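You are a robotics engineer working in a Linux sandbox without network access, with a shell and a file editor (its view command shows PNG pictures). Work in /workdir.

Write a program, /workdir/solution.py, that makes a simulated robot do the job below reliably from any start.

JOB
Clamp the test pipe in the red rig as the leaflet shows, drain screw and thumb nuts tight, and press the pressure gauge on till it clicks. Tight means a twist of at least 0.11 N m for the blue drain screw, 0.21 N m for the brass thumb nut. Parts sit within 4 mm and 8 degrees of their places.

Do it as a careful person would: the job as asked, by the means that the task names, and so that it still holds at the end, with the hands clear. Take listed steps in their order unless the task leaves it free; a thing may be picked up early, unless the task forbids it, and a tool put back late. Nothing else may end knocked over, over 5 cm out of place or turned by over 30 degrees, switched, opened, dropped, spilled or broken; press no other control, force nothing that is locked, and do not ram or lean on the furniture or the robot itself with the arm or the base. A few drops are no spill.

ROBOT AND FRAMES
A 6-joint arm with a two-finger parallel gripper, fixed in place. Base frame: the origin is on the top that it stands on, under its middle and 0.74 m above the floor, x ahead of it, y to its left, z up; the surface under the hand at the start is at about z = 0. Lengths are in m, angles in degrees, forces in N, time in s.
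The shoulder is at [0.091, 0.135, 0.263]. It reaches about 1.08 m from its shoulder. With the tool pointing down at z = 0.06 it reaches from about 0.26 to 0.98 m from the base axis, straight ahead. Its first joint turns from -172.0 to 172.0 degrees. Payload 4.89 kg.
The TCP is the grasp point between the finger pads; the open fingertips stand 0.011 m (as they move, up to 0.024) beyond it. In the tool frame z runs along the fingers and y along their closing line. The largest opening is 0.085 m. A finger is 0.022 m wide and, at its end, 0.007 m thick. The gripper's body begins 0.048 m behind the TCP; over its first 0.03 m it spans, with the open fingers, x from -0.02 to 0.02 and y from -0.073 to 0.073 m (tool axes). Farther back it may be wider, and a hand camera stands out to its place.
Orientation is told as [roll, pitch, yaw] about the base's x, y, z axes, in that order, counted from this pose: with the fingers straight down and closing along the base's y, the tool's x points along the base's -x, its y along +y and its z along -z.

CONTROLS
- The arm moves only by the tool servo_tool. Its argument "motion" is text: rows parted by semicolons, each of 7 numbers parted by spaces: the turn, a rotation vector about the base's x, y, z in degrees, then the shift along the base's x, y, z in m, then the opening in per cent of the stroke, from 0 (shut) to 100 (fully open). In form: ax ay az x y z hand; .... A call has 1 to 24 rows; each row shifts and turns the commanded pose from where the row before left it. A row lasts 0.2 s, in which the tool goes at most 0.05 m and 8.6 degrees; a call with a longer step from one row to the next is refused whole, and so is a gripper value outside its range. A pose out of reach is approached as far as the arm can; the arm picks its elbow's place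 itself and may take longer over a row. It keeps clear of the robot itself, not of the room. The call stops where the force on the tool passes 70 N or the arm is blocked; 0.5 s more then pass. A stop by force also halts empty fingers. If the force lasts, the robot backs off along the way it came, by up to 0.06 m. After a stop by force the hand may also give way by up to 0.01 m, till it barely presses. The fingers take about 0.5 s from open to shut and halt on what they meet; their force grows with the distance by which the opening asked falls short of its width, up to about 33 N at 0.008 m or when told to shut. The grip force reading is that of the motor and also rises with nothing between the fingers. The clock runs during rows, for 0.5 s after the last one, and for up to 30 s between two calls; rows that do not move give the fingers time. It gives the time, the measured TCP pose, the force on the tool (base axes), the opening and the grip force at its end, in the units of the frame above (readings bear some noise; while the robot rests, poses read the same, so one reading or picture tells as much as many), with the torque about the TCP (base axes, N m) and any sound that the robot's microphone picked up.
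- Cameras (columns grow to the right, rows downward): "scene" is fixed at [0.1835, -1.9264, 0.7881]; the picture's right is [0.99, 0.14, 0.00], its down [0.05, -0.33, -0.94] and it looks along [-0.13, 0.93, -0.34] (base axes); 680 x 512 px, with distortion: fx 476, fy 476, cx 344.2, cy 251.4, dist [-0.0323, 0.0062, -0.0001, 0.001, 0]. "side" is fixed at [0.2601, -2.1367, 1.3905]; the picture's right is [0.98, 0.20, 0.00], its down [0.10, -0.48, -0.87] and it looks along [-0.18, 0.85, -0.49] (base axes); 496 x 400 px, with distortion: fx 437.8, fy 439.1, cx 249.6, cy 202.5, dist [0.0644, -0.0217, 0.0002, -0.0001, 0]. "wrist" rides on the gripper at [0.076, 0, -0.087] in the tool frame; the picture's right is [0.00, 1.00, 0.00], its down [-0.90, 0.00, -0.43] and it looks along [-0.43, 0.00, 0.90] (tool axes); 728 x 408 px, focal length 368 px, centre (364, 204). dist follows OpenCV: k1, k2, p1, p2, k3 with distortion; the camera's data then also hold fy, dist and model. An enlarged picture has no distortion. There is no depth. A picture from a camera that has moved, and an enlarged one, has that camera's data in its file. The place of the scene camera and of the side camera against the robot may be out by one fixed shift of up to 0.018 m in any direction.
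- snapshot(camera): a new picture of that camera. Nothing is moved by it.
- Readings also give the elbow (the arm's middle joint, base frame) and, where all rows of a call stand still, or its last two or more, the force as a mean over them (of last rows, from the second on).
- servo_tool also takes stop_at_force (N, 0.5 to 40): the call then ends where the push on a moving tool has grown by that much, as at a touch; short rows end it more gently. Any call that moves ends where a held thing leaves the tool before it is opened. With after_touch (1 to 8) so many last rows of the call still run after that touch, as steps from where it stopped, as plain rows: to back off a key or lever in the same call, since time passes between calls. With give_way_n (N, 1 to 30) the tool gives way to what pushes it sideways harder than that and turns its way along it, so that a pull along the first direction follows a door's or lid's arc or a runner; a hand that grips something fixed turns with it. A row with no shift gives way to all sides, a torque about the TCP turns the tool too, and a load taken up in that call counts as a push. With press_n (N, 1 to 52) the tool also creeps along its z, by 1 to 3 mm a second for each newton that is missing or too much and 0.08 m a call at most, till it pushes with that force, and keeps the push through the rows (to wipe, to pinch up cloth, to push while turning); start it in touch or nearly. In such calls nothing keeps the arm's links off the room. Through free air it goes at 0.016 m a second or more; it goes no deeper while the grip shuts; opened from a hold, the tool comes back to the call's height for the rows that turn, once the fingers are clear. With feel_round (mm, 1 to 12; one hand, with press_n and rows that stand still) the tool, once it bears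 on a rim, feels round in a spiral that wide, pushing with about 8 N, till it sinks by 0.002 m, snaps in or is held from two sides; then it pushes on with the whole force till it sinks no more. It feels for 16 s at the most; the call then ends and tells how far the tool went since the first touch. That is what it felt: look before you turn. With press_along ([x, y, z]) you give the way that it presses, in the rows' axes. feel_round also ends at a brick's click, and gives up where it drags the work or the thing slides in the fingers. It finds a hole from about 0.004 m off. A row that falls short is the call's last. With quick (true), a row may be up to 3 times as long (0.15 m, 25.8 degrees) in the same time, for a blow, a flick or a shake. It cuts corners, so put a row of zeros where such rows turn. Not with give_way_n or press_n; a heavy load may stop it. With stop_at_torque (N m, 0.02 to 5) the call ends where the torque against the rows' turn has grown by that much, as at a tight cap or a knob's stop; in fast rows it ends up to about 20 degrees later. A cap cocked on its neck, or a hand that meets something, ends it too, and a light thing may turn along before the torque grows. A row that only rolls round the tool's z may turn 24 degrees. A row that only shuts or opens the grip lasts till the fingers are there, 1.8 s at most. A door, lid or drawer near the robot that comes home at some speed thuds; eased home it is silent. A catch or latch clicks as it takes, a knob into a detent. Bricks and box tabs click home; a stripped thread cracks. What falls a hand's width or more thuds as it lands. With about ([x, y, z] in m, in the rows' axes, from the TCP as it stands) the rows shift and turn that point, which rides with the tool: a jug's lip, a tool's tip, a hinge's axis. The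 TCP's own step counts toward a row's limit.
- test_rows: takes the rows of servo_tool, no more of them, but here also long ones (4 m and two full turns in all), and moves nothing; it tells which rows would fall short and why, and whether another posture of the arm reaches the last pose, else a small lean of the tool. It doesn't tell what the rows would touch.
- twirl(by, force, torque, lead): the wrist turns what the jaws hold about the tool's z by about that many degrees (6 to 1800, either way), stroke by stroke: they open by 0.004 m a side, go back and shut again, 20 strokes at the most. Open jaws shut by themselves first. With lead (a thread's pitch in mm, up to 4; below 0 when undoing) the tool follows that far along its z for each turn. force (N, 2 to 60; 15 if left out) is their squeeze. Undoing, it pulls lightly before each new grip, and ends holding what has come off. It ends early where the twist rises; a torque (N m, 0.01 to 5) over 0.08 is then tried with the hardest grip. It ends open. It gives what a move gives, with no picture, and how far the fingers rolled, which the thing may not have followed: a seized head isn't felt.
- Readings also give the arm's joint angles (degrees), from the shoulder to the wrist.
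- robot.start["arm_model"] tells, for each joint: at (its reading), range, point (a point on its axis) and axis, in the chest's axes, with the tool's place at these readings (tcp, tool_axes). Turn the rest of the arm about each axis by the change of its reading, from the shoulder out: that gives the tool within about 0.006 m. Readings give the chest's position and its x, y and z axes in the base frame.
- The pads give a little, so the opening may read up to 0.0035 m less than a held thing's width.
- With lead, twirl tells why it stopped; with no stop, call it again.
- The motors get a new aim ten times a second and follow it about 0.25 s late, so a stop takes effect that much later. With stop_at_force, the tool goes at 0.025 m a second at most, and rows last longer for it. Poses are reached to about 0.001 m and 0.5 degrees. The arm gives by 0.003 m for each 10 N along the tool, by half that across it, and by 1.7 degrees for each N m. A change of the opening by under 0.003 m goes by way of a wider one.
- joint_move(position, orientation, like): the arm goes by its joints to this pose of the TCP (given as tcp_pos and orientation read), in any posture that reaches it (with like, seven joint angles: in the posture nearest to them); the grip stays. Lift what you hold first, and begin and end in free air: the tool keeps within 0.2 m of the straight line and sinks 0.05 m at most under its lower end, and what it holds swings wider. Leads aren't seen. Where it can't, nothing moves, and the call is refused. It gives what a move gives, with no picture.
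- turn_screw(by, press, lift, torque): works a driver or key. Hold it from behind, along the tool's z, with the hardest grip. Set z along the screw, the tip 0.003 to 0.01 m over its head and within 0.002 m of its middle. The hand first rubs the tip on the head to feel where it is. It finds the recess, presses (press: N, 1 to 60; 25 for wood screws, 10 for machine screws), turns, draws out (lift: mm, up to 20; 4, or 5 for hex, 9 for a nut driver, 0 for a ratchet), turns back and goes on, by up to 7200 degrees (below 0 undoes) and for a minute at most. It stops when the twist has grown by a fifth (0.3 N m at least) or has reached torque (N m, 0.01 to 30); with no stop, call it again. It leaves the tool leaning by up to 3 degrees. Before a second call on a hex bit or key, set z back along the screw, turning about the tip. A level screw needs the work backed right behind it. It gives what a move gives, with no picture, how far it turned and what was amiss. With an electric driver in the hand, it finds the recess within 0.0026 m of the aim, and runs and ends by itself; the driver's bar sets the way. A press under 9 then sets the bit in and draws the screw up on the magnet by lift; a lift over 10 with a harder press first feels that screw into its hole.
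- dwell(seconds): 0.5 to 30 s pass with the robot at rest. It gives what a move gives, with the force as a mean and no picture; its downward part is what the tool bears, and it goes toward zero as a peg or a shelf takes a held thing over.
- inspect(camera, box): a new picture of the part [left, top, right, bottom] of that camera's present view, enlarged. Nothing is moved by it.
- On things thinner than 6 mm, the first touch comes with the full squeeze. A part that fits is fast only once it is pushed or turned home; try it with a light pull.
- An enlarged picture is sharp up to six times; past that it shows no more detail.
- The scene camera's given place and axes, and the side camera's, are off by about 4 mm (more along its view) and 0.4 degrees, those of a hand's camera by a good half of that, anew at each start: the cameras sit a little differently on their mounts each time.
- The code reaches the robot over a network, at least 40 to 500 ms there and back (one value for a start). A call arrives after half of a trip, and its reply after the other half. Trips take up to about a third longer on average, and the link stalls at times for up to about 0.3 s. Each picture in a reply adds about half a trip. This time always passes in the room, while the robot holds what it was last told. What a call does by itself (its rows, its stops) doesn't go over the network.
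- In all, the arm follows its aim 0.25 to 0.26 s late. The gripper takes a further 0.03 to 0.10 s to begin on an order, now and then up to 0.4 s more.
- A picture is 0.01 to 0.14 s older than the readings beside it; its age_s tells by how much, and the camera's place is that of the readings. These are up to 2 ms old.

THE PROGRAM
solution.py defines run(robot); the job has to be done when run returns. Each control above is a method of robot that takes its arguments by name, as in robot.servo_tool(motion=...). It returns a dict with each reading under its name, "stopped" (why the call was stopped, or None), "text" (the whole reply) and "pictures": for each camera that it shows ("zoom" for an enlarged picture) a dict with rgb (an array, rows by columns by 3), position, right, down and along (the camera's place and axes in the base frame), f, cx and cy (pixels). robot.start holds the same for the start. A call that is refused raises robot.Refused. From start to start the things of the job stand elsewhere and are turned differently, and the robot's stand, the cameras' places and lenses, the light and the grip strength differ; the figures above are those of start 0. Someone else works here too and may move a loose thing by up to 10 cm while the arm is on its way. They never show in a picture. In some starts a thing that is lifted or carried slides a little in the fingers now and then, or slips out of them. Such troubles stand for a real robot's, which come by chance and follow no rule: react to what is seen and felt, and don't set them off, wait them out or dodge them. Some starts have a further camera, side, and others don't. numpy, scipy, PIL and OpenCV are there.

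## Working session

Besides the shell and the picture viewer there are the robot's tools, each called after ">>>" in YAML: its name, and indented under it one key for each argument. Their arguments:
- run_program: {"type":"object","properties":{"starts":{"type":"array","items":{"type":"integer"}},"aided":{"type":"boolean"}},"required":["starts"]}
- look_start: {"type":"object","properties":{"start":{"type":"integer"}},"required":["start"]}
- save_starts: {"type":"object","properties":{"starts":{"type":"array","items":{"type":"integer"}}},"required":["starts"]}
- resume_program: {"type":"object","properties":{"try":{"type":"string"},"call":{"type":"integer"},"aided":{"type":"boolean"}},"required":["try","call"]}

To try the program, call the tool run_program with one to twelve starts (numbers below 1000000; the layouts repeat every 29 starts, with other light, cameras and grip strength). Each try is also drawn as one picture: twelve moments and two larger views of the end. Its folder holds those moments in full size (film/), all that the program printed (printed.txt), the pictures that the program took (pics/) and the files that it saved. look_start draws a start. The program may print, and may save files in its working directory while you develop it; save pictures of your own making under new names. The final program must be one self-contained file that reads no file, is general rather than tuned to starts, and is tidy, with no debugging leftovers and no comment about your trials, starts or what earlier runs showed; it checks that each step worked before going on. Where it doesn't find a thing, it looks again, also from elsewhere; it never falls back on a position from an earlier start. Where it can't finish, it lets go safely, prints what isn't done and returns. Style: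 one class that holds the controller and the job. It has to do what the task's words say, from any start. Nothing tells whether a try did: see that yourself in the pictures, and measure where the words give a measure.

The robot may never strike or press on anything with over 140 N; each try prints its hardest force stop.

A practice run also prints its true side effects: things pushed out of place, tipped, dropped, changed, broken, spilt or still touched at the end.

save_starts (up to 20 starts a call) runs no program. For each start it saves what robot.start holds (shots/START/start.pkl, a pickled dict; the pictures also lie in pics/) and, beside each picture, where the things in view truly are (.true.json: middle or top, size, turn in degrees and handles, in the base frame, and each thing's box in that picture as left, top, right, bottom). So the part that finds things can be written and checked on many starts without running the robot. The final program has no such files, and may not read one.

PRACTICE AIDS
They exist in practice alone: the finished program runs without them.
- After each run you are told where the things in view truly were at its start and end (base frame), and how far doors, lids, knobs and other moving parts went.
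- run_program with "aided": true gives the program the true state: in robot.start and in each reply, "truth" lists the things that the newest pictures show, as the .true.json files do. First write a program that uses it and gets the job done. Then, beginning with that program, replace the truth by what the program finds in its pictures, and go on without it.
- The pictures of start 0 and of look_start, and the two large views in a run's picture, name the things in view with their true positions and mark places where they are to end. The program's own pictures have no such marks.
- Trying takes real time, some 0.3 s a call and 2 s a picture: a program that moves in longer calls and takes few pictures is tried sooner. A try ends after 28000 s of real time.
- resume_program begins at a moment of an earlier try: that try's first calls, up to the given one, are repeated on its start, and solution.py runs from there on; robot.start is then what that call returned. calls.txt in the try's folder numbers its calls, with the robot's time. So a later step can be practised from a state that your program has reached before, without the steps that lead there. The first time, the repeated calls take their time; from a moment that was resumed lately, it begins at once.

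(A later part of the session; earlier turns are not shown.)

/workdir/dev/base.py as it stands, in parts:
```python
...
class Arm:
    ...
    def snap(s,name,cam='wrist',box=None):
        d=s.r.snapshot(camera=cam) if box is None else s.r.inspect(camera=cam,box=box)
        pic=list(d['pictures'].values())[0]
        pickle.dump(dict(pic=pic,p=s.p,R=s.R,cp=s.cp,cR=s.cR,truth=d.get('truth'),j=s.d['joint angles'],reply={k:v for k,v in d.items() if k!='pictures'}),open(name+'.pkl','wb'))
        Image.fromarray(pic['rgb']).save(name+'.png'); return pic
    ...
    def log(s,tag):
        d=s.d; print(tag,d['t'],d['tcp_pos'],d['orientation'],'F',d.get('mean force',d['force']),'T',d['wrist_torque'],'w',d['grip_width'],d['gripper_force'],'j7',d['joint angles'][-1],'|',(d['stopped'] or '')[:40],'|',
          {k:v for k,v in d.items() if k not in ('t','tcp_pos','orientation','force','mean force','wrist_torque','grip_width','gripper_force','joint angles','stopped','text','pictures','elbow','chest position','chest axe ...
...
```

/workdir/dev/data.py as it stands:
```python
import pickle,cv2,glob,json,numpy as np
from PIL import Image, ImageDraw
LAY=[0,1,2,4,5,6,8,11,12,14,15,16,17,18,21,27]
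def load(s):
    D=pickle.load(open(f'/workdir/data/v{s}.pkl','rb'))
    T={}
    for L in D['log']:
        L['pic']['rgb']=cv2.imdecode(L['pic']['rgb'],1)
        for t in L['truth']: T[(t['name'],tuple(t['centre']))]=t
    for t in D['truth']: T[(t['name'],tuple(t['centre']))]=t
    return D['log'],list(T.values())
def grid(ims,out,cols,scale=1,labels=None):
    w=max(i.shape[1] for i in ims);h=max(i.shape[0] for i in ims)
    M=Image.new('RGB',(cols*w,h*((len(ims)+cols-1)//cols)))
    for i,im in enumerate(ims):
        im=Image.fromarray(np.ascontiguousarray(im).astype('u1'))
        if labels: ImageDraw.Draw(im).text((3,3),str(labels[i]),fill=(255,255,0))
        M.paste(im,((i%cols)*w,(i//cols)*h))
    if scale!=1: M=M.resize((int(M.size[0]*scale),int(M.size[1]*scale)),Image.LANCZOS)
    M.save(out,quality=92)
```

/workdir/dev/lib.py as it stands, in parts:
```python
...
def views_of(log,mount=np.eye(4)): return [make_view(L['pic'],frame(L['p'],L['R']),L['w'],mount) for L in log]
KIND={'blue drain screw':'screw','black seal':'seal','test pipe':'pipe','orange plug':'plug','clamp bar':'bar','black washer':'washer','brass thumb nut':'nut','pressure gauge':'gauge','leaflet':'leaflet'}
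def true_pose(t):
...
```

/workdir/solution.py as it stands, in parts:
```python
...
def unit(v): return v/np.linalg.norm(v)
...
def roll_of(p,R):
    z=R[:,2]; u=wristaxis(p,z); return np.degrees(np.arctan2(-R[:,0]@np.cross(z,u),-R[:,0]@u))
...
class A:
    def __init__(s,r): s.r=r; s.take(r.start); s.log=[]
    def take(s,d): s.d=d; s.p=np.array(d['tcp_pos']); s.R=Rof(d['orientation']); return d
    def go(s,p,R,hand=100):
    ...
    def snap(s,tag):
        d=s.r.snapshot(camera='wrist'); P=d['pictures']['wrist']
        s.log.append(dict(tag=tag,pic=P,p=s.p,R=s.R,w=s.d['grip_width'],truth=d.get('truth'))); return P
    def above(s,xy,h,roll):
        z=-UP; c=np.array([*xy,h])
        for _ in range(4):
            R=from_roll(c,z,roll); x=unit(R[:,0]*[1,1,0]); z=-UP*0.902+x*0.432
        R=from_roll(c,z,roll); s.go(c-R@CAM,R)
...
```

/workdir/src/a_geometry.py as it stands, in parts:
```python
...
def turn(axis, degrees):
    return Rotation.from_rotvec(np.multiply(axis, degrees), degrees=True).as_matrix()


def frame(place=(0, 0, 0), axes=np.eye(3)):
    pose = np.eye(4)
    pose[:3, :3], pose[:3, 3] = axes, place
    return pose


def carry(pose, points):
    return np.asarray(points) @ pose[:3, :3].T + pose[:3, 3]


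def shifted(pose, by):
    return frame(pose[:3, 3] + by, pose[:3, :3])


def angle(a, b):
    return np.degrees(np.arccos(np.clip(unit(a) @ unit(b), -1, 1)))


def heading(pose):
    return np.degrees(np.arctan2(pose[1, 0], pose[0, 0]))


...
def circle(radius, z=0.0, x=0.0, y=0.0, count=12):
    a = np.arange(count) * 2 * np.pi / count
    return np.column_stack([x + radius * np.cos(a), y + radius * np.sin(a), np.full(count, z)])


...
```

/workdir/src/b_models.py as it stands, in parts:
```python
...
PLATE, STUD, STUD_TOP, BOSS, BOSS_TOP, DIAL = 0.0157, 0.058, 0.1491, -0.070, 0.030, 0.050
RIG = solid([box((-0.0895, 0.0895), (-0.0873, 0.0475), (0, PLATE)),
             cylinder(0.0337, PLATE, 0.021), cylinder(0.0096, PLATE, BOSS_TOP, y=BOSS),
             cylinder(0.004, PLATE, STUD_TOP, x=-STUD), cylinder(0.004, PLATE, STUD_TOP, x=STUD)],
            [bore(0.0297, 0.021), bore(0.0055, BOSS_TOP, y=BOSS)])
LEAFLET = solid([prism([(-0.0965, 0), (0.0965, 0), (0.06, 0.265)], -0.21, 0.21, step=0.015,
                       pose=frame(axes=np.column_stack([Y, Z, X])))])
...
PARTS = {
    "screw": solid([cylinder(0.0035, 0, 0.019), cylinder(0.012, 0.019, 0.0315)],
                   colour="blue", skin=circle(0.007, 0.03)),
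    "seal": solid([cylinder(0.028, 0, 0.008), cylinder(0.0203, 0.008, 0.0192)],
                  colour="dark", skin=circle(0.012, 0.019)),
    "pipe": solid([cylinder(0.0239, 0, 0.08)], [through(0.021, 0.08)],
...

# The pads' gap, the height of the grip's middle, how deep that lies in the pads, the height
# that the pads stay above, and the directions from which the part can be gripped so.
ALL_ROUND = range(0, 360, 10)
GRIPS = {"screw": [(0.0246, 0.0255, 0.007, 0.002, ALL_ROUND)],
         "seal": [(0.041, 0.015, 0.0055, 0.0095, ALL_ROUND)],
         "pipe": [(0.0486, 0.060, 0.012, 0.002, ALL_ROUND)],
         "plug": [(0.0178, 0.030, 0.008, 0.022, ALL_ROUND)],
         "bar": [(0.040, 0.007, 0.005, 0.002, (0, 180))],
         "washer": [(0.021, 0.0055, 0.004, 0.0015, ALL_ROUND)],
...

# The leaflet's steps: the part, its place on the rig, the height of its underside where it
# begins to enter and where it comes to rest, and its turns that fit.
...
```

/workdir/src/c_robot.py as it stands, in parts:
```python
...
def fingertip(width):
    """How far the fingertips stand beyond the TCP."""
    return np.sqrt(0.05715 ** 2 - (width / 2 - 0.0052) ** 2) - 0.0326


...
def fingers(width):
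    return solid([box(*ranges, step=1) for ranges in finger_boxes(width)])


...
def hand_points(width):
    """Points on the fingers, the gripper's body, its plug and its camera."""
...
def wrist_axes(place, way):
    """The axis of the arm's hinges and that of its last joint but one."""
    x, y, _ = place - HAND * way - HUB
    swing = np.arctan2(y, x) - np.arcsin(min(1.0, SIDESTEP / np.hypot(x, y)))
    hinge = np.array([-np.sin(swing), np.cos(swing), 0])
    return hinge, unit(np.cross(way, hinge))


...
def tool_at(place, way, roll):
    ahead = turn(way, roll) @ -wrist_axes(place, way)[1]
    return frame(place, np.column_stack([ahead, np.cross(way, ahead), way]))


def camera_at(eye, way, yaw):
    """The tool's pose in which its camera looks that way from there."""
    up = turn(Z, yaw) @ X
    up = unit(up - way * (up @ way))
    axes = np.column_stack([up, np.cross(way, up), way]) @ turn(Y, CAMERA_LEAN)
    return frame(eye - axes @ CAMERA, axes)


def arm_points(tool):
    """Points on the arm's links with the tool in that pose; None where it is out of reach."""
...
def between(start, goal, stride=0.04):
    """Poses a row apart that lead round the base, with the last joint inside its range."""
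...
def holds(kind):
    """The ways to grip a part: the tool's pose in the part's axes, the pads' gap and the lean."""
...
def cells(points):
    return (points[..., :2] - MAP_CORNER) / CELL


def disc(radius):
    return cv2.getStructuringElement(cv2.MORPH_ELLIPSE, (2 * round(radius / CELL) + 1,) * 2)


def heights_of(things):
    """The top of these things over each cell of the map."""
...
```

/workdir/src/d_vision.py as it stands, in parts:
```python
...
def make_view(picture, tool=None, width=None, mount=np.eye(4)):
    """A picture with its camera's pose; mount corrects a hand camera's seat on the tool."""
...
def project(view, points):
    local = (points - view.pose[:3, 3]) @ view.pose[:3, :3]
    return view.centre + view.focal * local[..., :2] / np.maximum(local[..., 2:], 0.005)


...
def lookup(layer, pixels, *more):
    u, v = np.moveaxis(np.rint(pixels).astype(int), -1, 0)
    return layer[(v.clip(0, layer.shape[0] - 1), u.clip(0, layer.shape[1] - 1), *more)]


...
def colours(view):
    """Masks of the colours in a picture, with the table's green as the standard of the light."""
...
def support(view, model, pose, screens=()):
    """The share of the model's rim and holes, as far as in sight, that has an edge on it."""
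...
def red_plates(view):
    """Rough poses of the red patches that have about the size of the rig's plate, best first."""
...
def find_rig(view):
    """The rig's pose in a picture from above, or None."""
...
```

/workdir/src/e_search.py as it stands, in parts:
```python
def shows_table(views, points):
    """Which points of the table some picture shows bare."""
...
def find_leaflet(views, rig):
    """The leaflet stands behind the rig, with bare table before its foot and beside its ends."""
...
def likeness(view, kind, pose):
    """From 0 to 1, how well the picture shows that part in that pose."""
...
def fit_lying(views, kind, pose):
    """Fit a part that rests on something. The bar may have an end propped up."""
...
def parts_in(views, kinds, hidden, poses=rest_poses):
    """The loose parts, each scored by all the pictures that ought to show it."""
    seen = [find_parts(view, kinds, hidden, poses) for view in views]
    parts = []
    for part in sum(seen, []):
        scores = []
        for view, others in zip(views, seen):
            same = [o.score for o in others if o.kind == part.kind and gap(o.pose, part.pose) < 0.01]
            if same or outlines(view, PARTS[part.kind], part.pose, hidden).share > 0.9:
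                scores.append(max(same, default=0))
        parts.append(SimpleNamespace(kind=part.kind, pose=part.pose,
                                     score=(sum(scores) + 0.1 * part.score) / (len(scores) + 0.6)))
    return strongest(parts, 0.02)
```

```bash
cd /workdir && python3 - <<'E'
import re
p='src/b_models.py'; s=open(p).read()
s=s.replace("}\n\n\n\n# The pads","}\n\n# The pads")
s=s[:s.index("# The leaflet's steps")]+'''# The leaflet's steps: the part, its place on the rig, the heights of its underside where it
# begins to enter and where it slides no farther, and the headings that it may have.
STEPS = [SimpleNamespace(kind=kind, place=np.array(place), entry=entry, stop=stop, yaws=yaws)
         for kind, place, entry, stop, yaws in [
             ("screw", (0, BOSS, 0.019), BOSS_TOP, 0.0265, ALL_ROUND),
             ("seal", (0, 0, 0.016), 0.021, 0.016, ALL_ROUND),
             ("pipe", (0, 0, 0.024), 0.036, 0.024, ALL_ROUND),
             ("plug", (0, 0, 0.092), 0.104, 0.092, ALL_ROUND),
             ("bar", (0, 0, 0.112), 0.150, 0.112, (0, 180)),
             ("washer", (-STUD, 0, 0.124), 0.150, 0.124, ALL_ROUND),
             ("washer", (STUD, 0, 0.124), 0.150, 0.124, ALL_ROUND),
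             ("nut", (-STUD, 0, 0.132), 0.150, 0.139, ALL_ROUND),
             ("nut", (STUD, 0, 0.132), 0.150, 0.139, ALL_ROUND),
             ("gauge", (0, 0, 0.129), 0.144, 0.129, (0,))]]
TWISTS, PITCH = {"screw": 0.19, "nut": 0.32}, 0.00125
'''
open(p,'w').write(s)
E
cat >> src/e_search.py <<'E'


def dial_look(view, pose, side):
    """How much that flat face of the gauge looks like its pale dial rather than its mirror back."""
    spots = np.vstack([circle(radius, 0.0105 * -side, count=24) for radius in (0.006, 0.011, 0.016)])
    pixels = project(view, carry(pose @ frame((0, 0, DIAL), turn(X, 90)), spots))
    return 1 - lookup(colours(view)["table"], pixels).mean()
E
cat > src/f_job.py <<'E'


# ---------------------------------------------------------------- the job

STILL = np.zeros(6)
PLAY = 0.014


class LeakTestJob:
    """Drives the arm through the leaflet. A step that goes amiss raises RuntimeError."""

    def __init__(self, robot):
        self.robot = robot
        self.opening, self.mount = STROKE, np.eye(4)
        self.rig, self.held = None, None
        self.fixed, self.loose = [], []
        self.bare = np.zeros(MAP.shape[:2], bool)
        self.heights = {}
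        self.read(robot.start)

    # ------------------------------------------------------------ moving

    def read(self, reply):
        self.reply, self.width = reply, reply["grip_width"]
        self.tool = frame(reply["tcp_pos"],
                          Rotation.from_euler("xyz", reply["orientation"], degrees=True).as_matrix() @ DOWN)

    def motion(self, rows):
        """Rows as text; those of six numbers keep the present opening."""
        rows = [[*r[:6], min(100, (r[6] if len(r) > 6 else self.opening) / STROKE * 100)] for r in rows]
        return ";".join(" ".join(f"{value:.6f}" for value in r) for r in rows)

    def send(self, rows, **options):
        """Run the rows and tell whether they came to their end."""
        self.read(self.robot.servo_tool(motion=self.motion(rows), **options))
        if self.held and self.width < self.held.hold.width - 0.006:
            lost, self.held = self.held, None
            self.loose.append(SimpleNamespace(kind=lost.kind, score=1, views=[], faced=False,
                                              pose=frame((*self.tool[:2, 3], 0))))
            raise RuntimeError(f"the {lost.kind} has left the fingers")
        return not self.reply["stopped"]

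    def follow(self, poses, **options):
        for first in range(0, len(poses), 24):
            path = [self.tool, *poses[first:first + 24]]
            if not self.send([row(a, b) for a, b in zip(path, path[1:])], **options):
                return False
        return True

    def move(self, goal, stride=0.04, **options):
        return self.follow(between(self.tool, goal, stride), **options)

    def rise(self, height, **options):
        return self.move(shifted(self.tool, Z * height), **options)

    def settle(self, goal):
        for _ in range(4):
            self.move(goal)
            if gap(self.tool, goal) < 0.0004:
                break

    def set_fingers(self, opening):
        self.opening = opening
        self.send([STILL])

    def travel(self, goal):
        """Go up, across at the lowest height that has room, and down to the goal."""
        for height in np.arange(max(self.tool[2, 3], goal[2, 3]), 0.5, 0.02):
            up, over = (shifted(pose, Z * (height - pose[2, 3])) for pose in (self.tool, goal))
            across = between(up, over)
            if all(self.can_pass(pose) for pose in across):
                break
        else:
            raise RuntimeError("there is no free way for the arm")
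        path = between(self.tool, up) + [up] + across + [over] + between(over, goal)
        if not self.follow(path):
            raise RuntimeError(f"the arm was {self.reply['stopped']}")

    # ------------------------------------------------------------ room for the arm

    def chart(self, target=None):
        """Map all but the target. Where no picture has shown bare table, a holder may stand."""
        things = [(ROBOT_FOOT, np.eye(4)), *self.fixed]
        things += [(PARTS[part.kind], part.pose) for part in self.loose if part is not target]
        known = heights_of(things)
        unknown = ~self.bare & (known == 0)
        if target:
            own = heights_of([(PARTS[target.kind], target.pose)])
            unknown &= cv2.dilate(own, disc(0.002)) == 0
        unknown = cv2.morphologyEx(unknown.astype(np.uint8), cv2.MORPH_OPEN, disc(0.004))
        crowded = np.maximum(known, unknown * np.float32(CLUTTER))
        self.heights = {margin: cv2.dilate(crowded, disc(margin)) for margin in (0.002, 0.005, 0.01, 0.02)}
        self.heights[0] = cv2.dilate(known, disc(0.002))

    def headroom(self, points, margin):
        return (points[:, 2] - lookup(self.heights[margin], cells(points))).min()

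    def arm_fits(self, tool):
        arm = arm_points(tool)
        return arm is not None and self.headroom(arm, 0.02) > 0.005

    def can_pass(self, tool):
        """Whether the arm, with what it holds, clears all that is known and any loose part."""
        points = hand_points(round(max(self.width, self.opening), 3))
        if self.held:
            points = np.vstack([points, carry(np.linalg.inv(self.held.hold.pose),
                                              PARTS[self.held.kind].edges[:, :3])])
        points = carry(tool, points)
        return (self.arm_fits(tool) and points[:, 2].min() > TALLEST_LOOSE
                and self.headroom(points, 0.02) > 0.015)

    def crowding(self, tool, width):
        """The cost of gripping or letting go in that pose; infinite where it can't be done."""
        if not (self.arm_fits(tool) and self.arm_fits(shifted(tool, 0.1 * Z))):
            return np.inf
        points = carry(tool, np.vstack([hand_points(width), hand_points(min(width + PLAY, STROKE))]))
        for margin, cost in ((0.02, 0), (0.01, 0.3), (0.005, 1), (0.002, 3)):
            if self.headroom(points, margin) > 0:
                return cost
        if self.headroom(points, 0) > 0:
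            return 12 + 10 * (points[:, 2] < lookup(self.heights[0.002], cells(points))).sum() ** 0.5 / 5
        return np.inf

    def best_seat(self, seats, hold, roll=0.0):
        """Of these poses for a part held so, the roomiest, with the last joint near that roll."""
        costs = [self.crowding(seat @ hold.pose, hold.width) + abs(roll_of(seat @ hold.pose) - roll) / 100
                 for seat in seats]
        return seats[np.argmin(costs)] if min(costs) < np.inf else None

    # ------------------------------------------------------------ looking

    def look(self):
        picture = self.robot.snapshot(camera="wrist")["pictures"]["wrist"]
        return make_view(picture, self.tool, self.width, self.mount)

    def note_bare_table(self, views):
        for view in views:
            near = np.linalg.norm(MAP - view.pose[:3, 3], axis=2) < 0.65
            self.bare[near] |= shows_table([view], MAP[near])

    def look_at(self, spot, ways, distance):
        """A view of the spot along the first of these directions that the arm allows, or None."""
        self.opening = STROKE
        self.chart()
        for way in ways:
            poses = [camera_at(spot - distance * way, way, yaw) for yaw in range(5, 360, 15)]
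            poses = [pose for pose in poses if self.can_pass(pose)]
            if poses:
                self.travel(min(poses, key=lambda pose: abs(roll_of(pose))))
                view = self.look()
                self.note_bare_table([view])
                return view
        return None

    def look_over(self, spots, distance=0.42, slant=0):
        """Views of these spots on the table, from straight above or as slanted as need be."""
        views = []
        for spot in spots:
            out = unit((spot - HUB) * (1, 1, 0))
            ways = [unit(np.tan(np.radians(slant + more)) * out - Z) for more in (0, 15, -15, 30, -30, 45)]
            views.append(self.look_at(spot, ways, distance))
        return [view for view in views if view]

    def locate_rig(self):
        """A view of the rig from above, and the rig's pose in it."""
        guesses = [plate[:3, 3] for picture in self.robot.start["pictures"].values()
                   for plate in red_plates(make_view(picture))]
        guesses += [turn(Z, yaw) @ X * 0.6 for yaw in (-35, 0, 35, -70, 70, -105, 105)]
        for _ in range(14):
            spot = guesses.pop(0) * (1, 1, 0)
            pose = camera_at(spot + 0.48 * Z, -Z, np.degrees(np.arctan2(*(HUB - spot)[1::-1])))
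            if arm_points(pose) is not None and self.move(pose):
                view = self.look()
                rig = find_rig(view)
                if rig is not None:
                    return view, frame((*rig[:2, 3], 0), turn(Z, heading(rig)))
                guesses[:0] = [plate[:3, 3] for plate in red_plates(view) if gap(plate, frame(spot)) > 0.05]
            if not guesses:
                break
        raise RuntimeError("the red rig is not to be found")

    def survey(self):
        """Find the rig, learn from it how the camera sits, then find the leaflet and the parts."""
        self.rise(max(0.0, 0.37 - self.tool[2, 3]))
        view, rig = self.locate_rig()
        views = [view]
        for roll in (-135, -45, 45, 135):
            self.move(tool_at(carry(rig, (0, -0.02, 0.25)), -Z, roll))
            views.append(self.look())
        self.rig = fit(views, RIG, rig, (0.02, 0.02, 0.0001, 0.01, 0.01, 5),
                       (0.008, 0.006, 0.004, 0.003, 0.002, 0.0015, 0.001, 0.001), mount=self.mount)
        if np.median([support(view, RIG, self.rig) for view in views]) < 0.6:
            raise RuntimeError("the rig's edges don't agree between the pictures")
        self.note_bare_table(views)
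        self.fixed = [(RIG, self.rig), (LEAFLET, find_leaflet(views, self.rig))]
        views += self.look_over(carry(self.rig, [(x, y, 0) for x, y in
                                                 ((-0.28, 0.1), (-0.28, -0.1), (0.28, -0.1), (0.28, 0.1))]), 0.46)
        self.fixed[1] = (LEAFLET, find_leaflet(views, self.rig))
        self.remember(views, PARTS)

    def remember(self, views, kinds):
        """Note the parts of those kinds that the views show, and tell whether there are any."""
        found = [part for part in parts_in(views, kinds, self.fixed) if part.score > 0.3]
        for part in found:
            part.views, part.faced = [v for v in views if likeness(v, part.kind, part.pose) > 0.3], False
        self.loose = found + [old for old in self.loose
                              if not any(old.kind == new.kind and gap(old.pose, new.pose) < 0.02 for new in found)]
        return bool(found)

    def search(self, kind, near=None):
        """Look for a part round the place where it was, then over the whole table."""
        spots = carry(self.rig, [(x, y, 0) for x in (-0.4, -0.2, 0, 0.2, 0.4) for y in (-0.2, 0.12)])
        if near is not None:
            spots = [near * (1, 1, 0), *sorted(spots, key=lambda spot: np.linalg.norm(spot - near))]
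        for spot in spots:
            if self.remember(self.look_over([spot], 0.36, -12) + self.look_over([spot], 0.36, 20), [kind]):
                return
        raise RuntimeError(f"no {kind} is to be found")

    def confirm(self, part):
        """Fit the part anew in a picture from close by; tell whether it is still there."""
        view = self.look()
        self.note_bare_table([view])
        pose = fit_lying([view], part.kind, part.pose)
        if likeness(view, part.kind, pose) < 0.35 or gap(pose, part.pose) > 0.008:
            self.loose.remove(part)
            if not self.remember([view], [part.kind]):
                self.search(part.kind, part.pose[:3, 3])
            return False
        tilt = 5 if part.kind == "bar" else 0.1
        part.views.append(view)
        pose = fit(part.views, PARTS[part.kind], pose, (0.01, 0.01, 0.005, tilt, tilt, 10), (0.003, 0.002, 0.001))
        part.pose = fit([view], PARTS[part.kind], pose, (0.01, 0.01, 0.0002, 0.1, 0.1, 10), (0.002, 0.001))
        return True

    def face_gauge(self, part):
        """Look at the gauge's flat faces and turn its pose so that the dial is at its front."""
        looks = {}
        for side in (-1, 1):
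            ways = [unit(turn(Z, swing) @ part.pose[:3, 1] * -side - Z * steep)
                    for steep in (1, 1.5) for swing in (0, -25, 25, -45, 45)]
            view = self.look_at(carry(part.pose, DIAL * Z), ways, 0.26)
            if view:
                pose = fit_lying([view], "gauge", part.pose)
                if support(view, PARTS["gauge"], pose) > 0.4:
                    looks[side] = dial_look(view, pose, side)
                    part.views.append(view)
        if looks.get(1, 0.5) > looks.get(-1, 0.5):
            part.pose = part.pose @ frame(axes=turn(Z, 180))
        part.faced = abs(looks.get(1, 0.5) - looks.get(-1, 0.5)) > 0.2

    # ------------------------------------------------------------ taking a part

    def choose_hold(self, part, seats, blocked):
        """The best way to grip the part; direct tells whether it can go to its seat held so."""
        self.chart(part)
        options = []
        for hold in holds(part.kind):
            tool = part.pose @ hold.pose
            hold.cost = (self.crowding(tool, hold.width) + hold.lean / 6 + hold.offset * 40
                         + abs(roll_of(tool) - roll_of(self.tool)) / 400
                         + sum(6 for b in blocked if gap(b, tool) < 0.01 and angle(b[:3, 1], tool[:3, 1]) % 155 < 25))
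            options += [hold] * int(hold.cost < np.inf)
        options = sorted(options, key=lambda hold: hold.cost)[:40]
        for hold in options:
            if hold.cost > options[0].cost + 6:
                break
            hold.direct = (hold.lean <= (0 if part.kind in TWISTS else 10)
                           and hold.width == GRIPS[part.kind][0][0] and (part.kind != "gauge" or part.faced)
                           and self.best_seat(seats, hold) is not None)
            if hold.direct:
                return hold
        if not options:
            raise RuntimeError(f"the hand has no room to grip the {part.kind}")
        return options[0]

    def pick_up(self, part, hold):
        """Come down round the part, grip and lift it; tell whether that worked."""
        goal = part.pose @ hold.pose
        self.opening = min(hold.width + PLAY, STROKE)
        self.move(shifted(goal, Z * (self.tool[2, 3] - goal[2, 3])))
        if not self.move(goal, 0.005, stop_at_force=5) and self.tool[2, 3] > goal[2, 3] + 0.002:
            self.rise(0.09)
            return False
        self.set_fingers(0)
        if abs(self.width - hold.width) > 0.004:
            self.set_fingers(min(hold.width + PLAY, STROKE))
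            self.rise(0.09)
            return False
        miss = (goal[:3, 3] - self.tool[:3, 3]) @ self.tool[:3, :3]
        hold.pose = hold.pose @ frame(-miss * (1, 0, 1))
        self.loose.remove(part)
        self.held, part.hold = part, hold
        if not self.rise(0.012, stride=0.005, stop_at_force=15):
            self.let_go()
            return False
        return True

    def let_go(self):
        width, self.held = self.held.hold.width, None
        self.set_fingers(min(width + PLAY, STROKE))
        self.rise(0.07)

    def measure_hold(self):
        """Fit the held part in the tool's axes: it may sit askew or have slid."""
        view, model, hold = self.look(), PARTS[self.held.kind], self.held.hold
        view.pose, view.tool = np.linalg.inv(self.tool) @ view.pose, np.eye(4)
        view.screens = [(fingers(self.width), view.tool)]
        pose = fit([view], model, np.linalg.inv(hold.pose), (0.004, 0.0003, 0.002, 0.5, 4, 0.5),
                   (0.003, 0.002, 0.001, 0.001))
        self.held.seen = support(view, model, pose)
        if self.held.seen > 0.5:
            hold.pose = np.linalg.inv(pose)

    def set_aside(self):
        """Stand the held part on a bare patch of the table, where it can be gripped from above."""
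        part = self.held
        self.chart()
        room = CELL * cv2.distanceTransform((self.heights[0.002] == 0).astype(np.uint8), cv2.DIST_L2, 3)
        spots = MAP[::10, ::10].reshape(-1, 3).astype(float)
        worth = (np.minimum(lookup(room, cells(spots)), 0.11)
                 - 0.03 * np.linalg.norm(spots - self.tool[:3, 3], axis=1)
                 - np.maximum(abs(np.linalg.norm(spots - HUB * (1, 1, 0), axis=1) - 0.58) - 0.16, 0))
        for spot in spots[np.argsort(-worth)[:20]]:
            seat = self.best_seat([frame(spot, turn(Z, yaw)) for yaw in ALL_ROUND], part.hold)
            if seat is not None:
                break
        else:
            raise RuntimeError(f"there is no room to put the {part.kind} down")
        self.travel(shifted(seat @ part.hold.pose, Z * (TALLEST_LOOSE + 0.01)))
        self.measure_hold()
        self.move(shifted(seat @ part.hold.pose, 0.015 * Z))
        self.move(shifted(seat @ part.hold.pose, -0.004 * Z), 0.002, stop_at_force=3)
        part.pose, part.views, part.score = seat, [], 1
        self.loose.append(part)
        self.let_go()

    def fetch(self, kind, seats):
        """Take a part of that kind in a grip that can bring it to one of these seats."""
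        blocked = []
        for _ in range(12):
            if not any(part.kind == kind for part in self.loose):
                self.search(kind)
            part = max((part for part in self.loose if part.kind == kind), key=lambda part: part.score)
            if kind == "gauge" and not part.faced:
                self.face_gauge(part)
            hold = self.choose_hold(part, seats, blocked)
            self.opening = STROKE
            goal = part.pose @ hold.pose
            self.travel(shifted(goal, Z * max(0.125 - goal[2, 3], 0.07)))
            if not self.confirm(part):
                continue
            hold = self.choose_hold(part, seats, blocked)
            goal = part.pose @ hold.pose
            if np.linalg.norm(row(self.tool, goal)[:3]) > 25:
                self.travel(shifted(goal, Z * max(0.125 - goal[2, 3], 0.07)))
            if not self.pick_up(part, hold):
                blocked.append(goal)
            elif hold.direct:
                return
            else:
                self.set_aside()
        raise RuntimeError(f"the {kind} could not be gripped")

    # ------------------------------------------------------------ fitting a part

    def underside(self):
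        """The height of the held part."""
        return (self.tool @ np.linalg.inv(self.held.hold.pose))[2, 3]

    def feed(self, step, seat):
        """Line the held part up over its seat and let it slide in as far as it goes."""
        def at(height):
            return shifted(seat @ self.held.hold.pose, Z * (height - seat[2, 3]))

        self.travel(at(step.entry + 0.02))
        self.measure_hold()
        self.settle(at(step.entry + 0.004))
        self.move(at(step.stop - 0.001), 0.002, stop_at_force=4 if step.kind == "washer" else 8)
        if self.underside() > step.stop + 0.002 and step.kind != "gauge":
            self.send([STILL] * 12, press_n=6, give_way_n=2, press_along=[0, 0, -1])
        if self.underside() > step.stop + 0.002 and step.kind != "gauge":
            self.send([STILL] * 12, press_n=8, feel_round=3, press_along=[0, 0, -1])
        if self.underside() > (step.entry - 0.003 if step.kind == "gauge" else step.stop + 0.0025):
            self.rise(step.entry + 0.02 - self.underside())
            raise RuntimeError(f"the {step.kind} doesn't slide in")

    def turning_pose(self, step, roll):
        """The tool's pose over a threaded part that is home."""
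        width, middle, depth, *_ = GRIPS[step.kind][0]
        return tool_at(carry(self.rig, step.place + Z * (middle - depth + fingertip(width))), -Z, roll)

    def turning_range(self, step):
        """The longest range of rolls in which the hand can turn a threaded part."""
        def free(roll):
            return self.crowding(self.turning_pose(step, roll), GRIPS[step.kind][0][0]) <= 1

        rolls = max((list(run) for ok, run in groupby(range(-165, 166, 5), free) if ok), key=len, default=[0])
        if rolls[-1] - rolls[0] < 60:
            raise RuntimeError(f"the hand has no room to turn the {step.kind}")
        return rolls[0], rolls[-1]

    def roll_rows(self, degrees, pace, lead=0.0):
        """Rows that turn the tool clockwise about its own axis."""
        count, way = max(1, int(np.ceil(abs(degrees) / pace))), self.tool[:3, 2]
        return [np.concatenate([way * degrees, way * lead * degrees / 360]) / count] * count

    def regrip(self, step, roll, squeeze):
        """Open, roll back and grip the threaded part anew, centred on its axis."""
        width = GRIPS[step.kind][0][0]
        self.opening = width + 0.01
        rows = [STILL] + self.roll_rows(roll - roll_of(self.tool), 23)
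        self.send(rows)
        self.move(self.turning_pose(step, roll))
        self.set_fingers(width - squeeze)
        if abs(self.width - width) > 0.004:
            raise RuntimeError(f"the {step.kind} is not between the fingers")

    def twist(self):
        """The mean torque with which the thread holds against the tool."""
        torques = [self.reply["wrist_torque"][2]]
        for _ in range(3):
            self.read(self.robot.dwell(seconds=0.5))
            torques.append(self.reply["wrist_torque"][2])
        return np.mean(torques)

    def start_thread(self, low, high):
        """Turn the held part about its own axis, pressing lightly, so that the thread takes."""
        axis = frame((self.tool @ np.linalg.inv(self.held.hold.pose))[:3, 3])
        rolls = np.arange(7, min(high - roll_of(self.tool), 168), 7)
        self.follow([axis @ frame(axes=turn(Z, -roll)) @ np.linalg.inv(axis) @ self.tool for roll in rolls],
                    press_n=4)
        self.held = None

    def tighten(self, step, low, high):
        """Run a threaded part down in a light grip, then twist it tight in small steps."""
        for _ in range(int(3600 / (high - low)) + 2):
            self.regrip(step, low, 0.003)
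            if self.send(self.roll_rows(high - low, 23, PITCH), stop_at_torque=0.1):
                continue
            self.regrip(step, low, 0.02)
            for turned in range(0, min(high - low, 120), 4):
                self.send(self.roll_rows(4, 2, PITCH))
                if self.reply["wrist_torque"][2] > TWISTS[step.kind] - 0.08:
                    twist = self.twist()
                    if twist > TWISTS[step.kind]:
                        print(f"{step.kind}: tight at {twist:.2f} N m")
                        return
                elif turned >= 24 and self.twist() < 0.05:
                    break
        raise RuntimeError(f"the {step.kind} doesn't get tight")

    def press_on(self):
        """Press the gauge down till it clicks, and try it with a light pull."""
        for force in (12, 20, 30, 40):
            self.send([STILL] * 10, press_n=force, press_along=[0, 0, -1])
            if "click" in self.reply["text"]:
                break
        if self.rise(0.008, stride=0.001, stop_at_force=6):
            raise RuntimeError("the gauge has not clicked on")

    def sits(self, step, seat):
        """The part's pose as a picture shows it, if that is at its seat."""
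        view, model = self.look(), PARTS[step.kind]
        pose = fit([view], model, seat, (0.002, 0.002, 0.002, 1, 1, 3), (0.003, 0.002, 0.001), self.fixed)
        self.seen = support(view, model, pose, self.fixed)
        return pose if self.seen > 0.4 and np.linalg.norm(pose[:3, 3] - seat[:3, 3]) < 0.0035 else None

    def fit_part(self, step):
        place = carry(self.rig, step.place)
        if step.kind in ("pipe", "plug", "gauge"):
            below = [pose for model, pose in self.fixed if model in (PARTS["seal"], PARTS["pipe"], PARTS["plug"])]
            place[:2] = below[-1][:2, 3]
        seats = [frame(place, self.rig[:3, :3] @ turn(Z, yaw)) for yaw in step.yaws]
        if not self.held:
            self.fetch(step.kind, seats)
        self.chart()
        low, high = self.turning_range(step) if step.kind in TWISTS else (0, 0)
        seat = self.best_seat(seats, self.held.hold, low)
        self.feed(step, seat)
        if step.kind in TWISTS:
            self.start_thread(low, high)
            self.tighten(step, low, high)
            self.set_fingers(self.width + PLAY)
            self.rise(0.07)
        else:
            if step.kind == "gauge":
                self.press_on()
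            self.let_go()
        self.set_fingers(STROKE)
        pose = self.sits(step, seat)
        self.fixed.append((PARTS[step.kind], seat if pose is None else pose))

    def run(self):
        todo = list(STEPS)
        try:
            self.survey()
            while todo:
                for attempt in range(3):
                    try:
                        self.fit_part(todo[0])
                        break
                    except RuntimeError as trouble:
                        print(f"{todo[0].kind}: {trouble}")
                        if attempt == 2:
                            raise
                todo.pop(0)
            print("The pipe is clamped and the gauge is on.")
        except RuntimeError as trouble:
            print(f"Stopped because {trouble}. Not done: {', '.join(step.kind for step in todo)}.")
        self.rise(max(0.0, 0.33 - self.tool[2, 3]))


def run(robot):
    LeakTestJob(robot).run()
E
cat > src/z_dev.py <<'E'


# ================================================================ development hooks
import pickle, time, traceback, re
np.set_printoptions(precision=4, suppress=True, linewidth=200)
LOG = open("log.txt", "w"); REC = []; T0 = time.process_time()
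def dlog(*a): print(*a, file=LOG, flush=True)
def mm(v): return "(" + " ".join("%.1f" % (1e3 * x) for x in v) + ")"
NAMES = {'blue drain screw':'screw','black seal':'seal','test pipe':'pipe','orange plug':'plug','clamp bar':'bar','black washer':'washer','brass thumb nut':'nut','pressure gauge':'gauge','leaflet':'leaflet'}
def tell(x):
    if isinstance(x, np.ndarray): return mm(x[:3, 3]) + "y%.0f t%.1f" % (heading(x), min(angle(x[:3, 2], Z), angle(x[:3, 2], -Z))) if x.shape == (4, 4) else mm(x) if x.shape == (3,) else "arr"
    if isinstance(x, SimpleNamespace): return "{" + " ".join(k + "=" + tell(v) for k, v in vars(x).items() if k in ("kind", "pose", "score", "lean", "cost", "direct", "offset", "faced") and not hasattr(x, "image")) + "}"
    if isinstance(x, float): return "%.3f" % x
    if isinstance(x, (list, dict, range)): return "[%d]" % len(x)
    return str(x)
class Spy:
    def __init__(s, robot): s.r = robot; s.n = 0; s.start = robot.start; s.Refused = robot.Refused; s.truth = None; s.job = None
    def __getattr__(s, name):
        def call(**k):
            s.n += 1
            try: d = getattr(s.r, name)(**k)
            except Exception as e: dlog("    #%d REFUSED" % s.n, name, e, k); raise
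            opts = {a: b for a, b in k.items() if a != "motion"}
            if name in ("snapshot", "inspect"): s.truth = d.get("truth"); s.pic = list(d["pictures"].values())[0]
            elif name == "test_rows": dlog("    #%d test" % s.n, d["text"][:400])
            else:
                extra = [l[:260] for l in d["text"].split("\n") if l and not re.match(r"(t|tcp_pos|orientation|force|mean force|wrist_torque|grip_width|gripper_force|joint angles|elbow|chest \w+|stops so far|truth):", l)]
                h = s.job.held if s.job else None; u = ""
                if h: u = "u%.1f" % (1e3 * (frame(d["tcp_pos"], Rotation.from_euler("xyz", d["orientation"], degrees=True).as_matrix() @ DOWN) @ np.linalg.inv(h.hold.pose))[2, 3])
                dlog("    #%d t%.0f %s%s" % (s.n, d["t"], name[:5], k["motion"].count(";") + 1 if "motion" in k else ""), opts or "", mm(d["tcp_pos"]), u, "o", d["orientation"], "j", d["joint angles"][-1], "F", d.get("mean force", d["force"]), "T", d["wrist_torque"], "w%.1f g%.0f" % (1e3 * d["grip_width"], d["gripper_force"]), *extra)
            return d
        return call
DEPTH = [0]
def traced(name):
    plain = getattr(LeakTestJob, name)
    def hooked(self, *a, **k):
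        dlog("." * DEPTH[0] + name, *map(tell, a)); DEPTH[0] += 1
        try: out = plain(self, *a, **k)
        except Exception as e: dlog("." * DEPTH[0] + "!!", name, repr(e)); raise
        finally: DEPTH[0] -= 1
        more = ""
        if name in ("confirm", "face_gauge"): more = tell(a[0])
        if name == "measure_hold": more = "in tool %s tilt %.1f seen %.2f" % (mm(np.linalg.inv(self.held.hold.pose)[:3, 3]), np.degrees(np.arcsin(self.held.hold.pose[2, 0])), self.held.seen) + " base " + tell(self.tool @ np.linalg.inv(self.held.hold.pose))
        if name == "sits": more = "seen %.2f" % self.seen
        if name in ("survey", "remember"): more = "\n".join("      " + tell(p) for p in self.loose)
        if name == "survey": more += "\n rig " + tell(self.rig) + " leaflet " + tell(self.fixed[1][1]) + " mount " + mm(self.mount[:3, 3])
        if name in ("confirm", "measure_hold", "sits") and self.robot.truth:
            kind = self.held.kind if name == "measure_hold" else a[0].kind
            more += " TRUE " + str([(mm(np.array(t["centre"]) - [0, 0, t["size"][2] / 2]), t["yaw"], t["tilt"]) for t in self.robot.truth if NAMES.get(t["name"]) == kind])
        if out is not None or more: dlog("." * DEPTH[0] + "=>", name, tell(out), more, "cpu%.0f" % (time.process_time() - T0))
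        return out
    setattr(LeakTestJob, name, hooked)
for _n in "survey search remember confirm face_gauge choose_hold pick_up measure_hold set_aside fetch feed turning_range start_thread tighten press_on sits fit_part twist let_go".split():
    if hasattr(LeakTestJob, _n): traced(_n)
_look = LeakTestJob.look
def _looked(self, *a, **k):
    view = _look(self, *a, **k); P = self.robot.pic; import sys
    REC.append(dict(tag=sys._getframe(1).f_code.co_name, pic=dict(P, rgb=cv2.imencode(".png", P["rgb"])[1]), tool=self.tool, w=self.width, truth=self.robot.truth, call=self.robot.n,
                    held=self.held and (self.held.kind, self.held.hold.pose.copy()), nfixed=len(self.fixed), loose=[(p.kind, p.pose.copy()) for p in self.loose]))
    dlog("    #%d look %d %s" % (self.robot.n, len(REC) - 1, REC[-1]["tag"])); return view
LeakTestJob.look = _looked
def run(robot):
    spy = Spy(robot); job = spy.job = LeakTestJob(spy)
    try: job.run()
    except Exception: print(traceback.format_exc())
    names = {id(m): k for k, m in dict(PARTS, rig=RIG, leaflet=LEAFLET).items()}
    pickle.dump(dict(rec=REC, mount=job.mount, rig=job.rig, fixed=[(names.get(id(m)), p) for m, p in job.fixed], truth=robot.start.get("truth")), open("rec.pkl", "wb"))
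    print("calls", spy.n, "pictures", len(REC), "t", job.reply["t"], "cpu %.0f" % (time.process_time() - T0))
E
cat > dev/build.sh <<'E'
#!/bin/sh
cd /workdir
if [ "$1" = final ]; then cat src/[a-f]_*.py > solution.py; else cat src/[a-z]_*.py > solution.py; fi
python3 -m py_compile solution.py && wc -l solution.py
E
chmod +x dev/build.sh; dev/build.sh; sed -i 's/\[a-e\]_/[a-f]_/' dev/lib.py
cat > dev/t10.py <<'E'
exec(open('/workdir/dev/lib.py').read())
import json
for s in range(29):
    d=pickle.load(open(f'/workdir/shots/{s}/start.pkl','rb'))
    T={}
    for f in glob.glob(f'/workdir/shots/{s}/**/*.true.json',recursive=True):
        j=json.load(open(f)); j=j if isinstance(j,list) else j.get('things',j)
        for t in j: T[(t['name'],tuple(t['centre']))]=t
    T=list(T.values())
    job=LeakTestJob(SimpleNamespace(start=d)); job.bare[:]=True
    print(s,'roll %.1f'%roll_of(job.tool),d['joint angles'][-1],end=' ')
    rig=red_plates(make_view(d['pictures']['scene']))[0]
    L=[t for t in T if t['name']=='leaflet'][0]; c=np.array(L['centre'])*[1,1,0]
    lf=frame(c,turn(Z,L['yaw']))
    if lf[:3,1]@(c-rig[:3,3])<0: lf=lf@frame(axes=turn(Z,180))
    rig=frame(rig[:3,3],lf[:3,:3])@frame((0,0.02,0)); job.rig=rig; job.fixed=[(RIG,rig),(LEAFLET,lf)]
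    job.loose=[SimpleNamespace(kind=KIND[t['name']],pose=frame((*t['centre'][:2],t['centre'][2]-t['size'][2]/2),turn(Z,t['yaw'])),faced=True) for t in T if t['name']!='leaflet']
    t0=time.time()
    for st in STEPS:
        P=[p for p in job.loose if p.kind==st.kind]
        seats=[frame(carry(rig,st.place),rig[:3,:3]@turn(Z,y)) for y in st.yaws]
        if P:
            try:
                h=job.choose_hold(P[0],seats,[]); print('%s:%s%s'%(st.kind[:3],'' if h.direct else 'X','%.0f'%h.cost+('L%d'%h.lean if h.lean else '')),end=' ')
            except RuntimeError as e: print(st.kind,'FAIL',P[0].pose[:2,3],end=' ')
            job.loose.remove(P[0])
        job.chart()
        if st.kind in TWISTS: print(job.turning_range(st),end=' ')
        job.fixed.append((PARTS[st.kind],seats[0]))
    print('%.0fs'%(time.time()-t0),flush=True)
E
export OMP_NUM_THREADS=1 OPENBLAS_NUM_THREADS=1; timeout 550 python3 dev/t10.py
```

```text
1305 solution.py
0 roll -12.9 -12.9 Traceback (most recent call last):
  File "/workdir/dev/t10.py", line 13, in <module>
    L=[t for t in T if t['name']=='leaflet'][0]; c=np.array(L['centre'])*[1,1,0]
      ~~~~~~~~~~~~~~~~~~~~~~~~~~~~~~~~~~~~~~^^^
IndexError: list index out of range
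```

```bash
cd /workdir && find shots/0 | head -20; wc -l src/*; f=$(find shots/0 -name '*scene*.true.json'); head -c 900 $f
```

```text
shots/0
shots/0/start.pkl
shots/0/pics
shots/0/pics/000_wrist.true.json
shots/0/pics/000_scene.png
shots/0/pics/000_side.true.json
shots/0/pics/000_wrist.json
shots/0/pics/000_scene.json
shots/0/pics/000_scene.true.json
shots/0/pics/000_wrist.png
shots/0/pics/000_side.json
shots/0/pics/000_side.png
  130 src/a_geometry.py
   63 src/b_models.py
  161 src/c_robot.py
  203 src/d_vision.py
  165 src/e_search.py
  515 src/f_job.py
   68 src/z_dev.py
 1305 total
{"time_s": 0.0, "things": [{"name": "black seal", "centre": [0.482, -0.085, 0.01], "size": [0.056, 0.056, 0.02], "yaw": 178.0, "tilt": 0, "foot_top_z": [0.0, 0.02], "box": [471, 282, 485, 291]}, {"name": "test pipe", "centre": [0.278, -0.362, 0.04], "size": [0.048, 0.048, 0.08], "yaw": 131.0, "tilt": 0, "foot_top_z": [0.0, 0.08], "box": [422, 293, 437, 319]}, {"name": "orange plug", "centre": [0.398, -0.292, 0.026], "size": [0.056, 0.056, 0.052], "yaw": -21.0, "tilt": 0, "foot_top_z": [0.0, 0.052], "box": [454, 296, 469, 311]}, {"name": "clamp bar", "centre": [0.635, -0.387, 0.013], "size": [0.15, 0.04, 0.012], "yaw": 168.0, "tilt": 5, "foot_top_z": [0.0, 0.025], "box": [511, 313, 556, 332]}, {"name": "black washer", "centre": [0.485, -0.25, 0.004], "size": [0.022, 0.022, 0.008], "yaw": -61.0, "tilt": 0, "foot_top_z": [0.0, 0.008], "box": [481, 303, 487, 307]}, {"name": "black washer", "
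```

```bash
cd /workdir && cat > dev/t10.py <<'E'
exec(open('/workdir/dev/lib.py').read())
RG=pickle.load(open('/workdir/data/rigs.pkl','rb'))
for s in map(int,sys.argv[1:]):
    d=pickle.load(open(f'/workdir/shots/{s}/start.pkl','rb')); log,T=load(s)
    job=LeakTestJob(SimpleNamespace(start=d)); rig,mount=RG[s]; V=views_of(log,mount)
    t0=time.time(); job.note_bare_table(V); t1=time.time()-t0
    print(s,'%.1fs'%t1,end=' ')
    lf=pickle.load(open(f'/workdir/data/surv{s}.pkl','rb'))[0]
    job.rig=rig; job.fixed=[(RIG,rig),(LEAFLET,lf)]
    job.loose=[SimpleNamespace(kind=KIND[t['name']],pose=frame((*t['centre'][:2],t['centre'][2]-t['size'][2]/2),turn(Z,t['yaw'])),faced=True) for t in T if t['name']!='leaflet']
    t0=time.time()
    for st in STEPS:
        P=[p for p in job.loose if p.kind==st.kind]
        seats=[frame(carry(rig,st.place),rig[:3,:3]@turn(Z,y)) for y in st.yaws]
        if P:
            try:
                h=job.choose_hold(P[0],seats,[]); print('%s:%s%s'%(st.kind[:3],'' if h.direct else 'X','%.0f'%h.cost+('L%d'%h.lean if h.lean else '')),end=' ')
            except RuntimeError as e: print(st.kind,'FAIL',P[0].pose[:2,3],end=' ')
            job.loose=[p for p in job.loose if p is not P[0]]
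        job.chart()
        if st.kind in TWISTS: print(job.turning_range(st),end=' ')
        job.fixed.append((PARTS[st.kind],seats[0]))
    print('%.0fs'%(time.time()-t0),flush=True)
E
export OMP_NUM_THREADS=1 OPENBLAS_NUM_THREADS=1; (timeout 550 python3 dev/t10.py 0 1 2 4 5 6 8 11 > /tmp/o1 2>&1 & timeout 550 python3 dev/t10.py 12 14 15 16 17 18 21 27 > /tmp/o2 2>&1; wait); cat /tmp/o1 /tmp/o2
```

```text
0 1.6s scr:0 (-165, 10) sea:0 pip:0 plu:0 bar:0 was:0 was:0 nut:0 (-165, 165) nut:0 (-165, 165) gau:0 7s
1 1.0s scr:X3L10 (-165, 0) sea:0 pip:0 plu:2L10 bar:0 was:0 was:0 nut:0 (-165, 165) nut:0 (-165, 165) gau:0 7s
2 1.4s scr:0 (-165, 5) sea:0 pip:0 plu:0 bar FAIL [ 0.482 -0.386] was:0 was:0 nut:1 (-165, 165) nut:0 (-165, 165) gau:0 9s
4 1.3s scr:0 (-165, 25) sea:0 pip:0 plu:0 bar:0 was:1 was:18L10 nut:0 (-165, 165) nut:X3L10 (-165, 165) gau:0 8s
5 1.3s scr:0 (-165, 0) sea:0 pip:0 plu:0 bar:0 was:1 was:0 nut:X2L10 (-165, 165) nut:0 (-165, 165) gau:X7L38 8s
6 1.3s scr:X2L10 (-165, 5) sea:0 pip:0 plu:0 bar:4 was:0 was:0 nut:0 (-165, 165) nut:0 (-165, 165) gau:X5L30 7s
8 1.1s scr:X2L10 (-165, 5) sea:X3L20 pip:2L10 plu:0 bar:0 was:1 was:0 nut:0 (-165, 165) nut:0 (-165, 165) gau:0 6s
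11 1.3s scr:0 (-165, 5) sea:0 pip:2L10 plu:0 bar:0 was:0 was:0 nut:0 (-165, 165) nut:0 (-165, 165) gau:0 7s
12 1.3s scr:X2L10 (-165, -5) sea:0 pip:2L10 plu:2L10 bar:28L10 was:0 was:0 nut:1 (-165, 165) nut:0 (-165, 165) gau:2L10 7s
14 1.4s scr:X2L10 (-165, 0) sea:0 pip:0 plu:2L10 bar:1 was:1 was:0 nut:0 (-165, 165) nut:0 (-165, 165) gau:0 8s
15 1.3s scr:0 (-165, 15) sea:0 pip:X5L30 plu:0 bar:0 was:0 was:0 nut:0 (-165, 165) nut:0 (-165, 165) gau:1 7s
16 1.3s scr:0 (-165, 5) sea:0 pip:0 plu:0 bar:0 was:0 was:0 nut:X4L20 (-165, 165) nut:X6L30 (-165, 165) gau:0 7s
17 1.3s scr:1 (-10, 165) sea:0 pip:0 plu:0 bar:0 was:0 was:0 nut:X7L38 (-165, 165) nut:0 (-165, 165) gau:0 7s
18 1.2s scr:0 (-165, 5) sea:0 pip:2L10 plu:0 bar:0 was:1 was:0 nut:0 (-165, 165) nut:0 (-165, 165) gau:0 7s
21 1.1s scr:0 (-165, 0) sea:0 pip:X4L20 plu:0 bar:1 was:0 was:34 nut:0 (-165, 165) nut:0 (-165, 165) gau:0 8s
27 1.2s scr:0 (-165, 20) sea:0 pip:0 plu:0 bar:0 was:0 washer FAIL [ 0.457 -0.346] nut:X22L45 (-165, 165) nut:0 (-165, 165) gau:0 8s
```

```bash
cd /workdir && cat src/[a-f]_*.py > solution.py && cat >> solution.py <<'E'
def run(robot):
    j=LeakTestJob(robot); first=True
    def span(tool):
        place, way = tool[:3, 3], tool[:3, 2]
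        hinge, link = wrist_axes(place, way)
        return np.linalg.norm(place - HAND * way- WRIST * link-HUB - SIDESTEP * hinge)
    for az in (-30,-65):
      out=turn(Z,az)@X
      j.move(tool_at(HUB*(1,1,0)+out*0.45+Z*0.38,-Z,0))
      for z,lean,roll in ((0.04,0,0),(0.04,0,160),(0.04,0,90),(0.04,0,-90),(0.15,0,0),(0.25,0,0),(0.04,-20,0),(0.04,-20,160)):
        way=unit(np.tan(np.radians(lean))*out-Z)
        P=[tool_at(HUB*(1,1,0)+out*r+Z*z,way,roll) for r in np.arange(0.45,0.15,-0.015)]
        mid=tool_at(HUB*(1,1,0)+out*0.45+Z*0.2,way,roll/2)
        path=[j.tool,mid]+P
        d=robot.test_rows(motion=j.motion([row(a,b) for a,b in zip(path,path[1:])]))
        print(az,z,lean,roll,d['text'][:330].replace('\n',' | '))
        if first: print({k:v for k,v in d.items() if k!='text'}); first=False
        if az==-30 and roll==0: print([(i+2,round(span(p),3)) for i,p in enumerate(P)][6:])
    out=turn(Z,-40)@X
    for lean,roll in ((0,0),(30,0),(45,160)):
        way=unit(np.tan(np.radians(lean))*out-Z)
        r0=0.86+0.0028*lean
        P=[tool_at(HUB*(1,1,0)+out*r+Z*0.04,way,roll) for r in np.arange(r0,r0+0.1,0.005)]
        mid=tool_at(HUB*(1,1,0)+out*0.7+Z*0.2,way,roll/2)
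        path=[j.tool,mid]+P
        d=robot.test_rows(motion=j.motion([row(a,b) for a,b in zip(path,path[1:])]))
        print(lean,roll,d['text'][:330].replace('\n',' | '));print([(i+2,round(span(p),3)) for i,p in enumerate(P)][6:])
E
```

```text
(no output)
```

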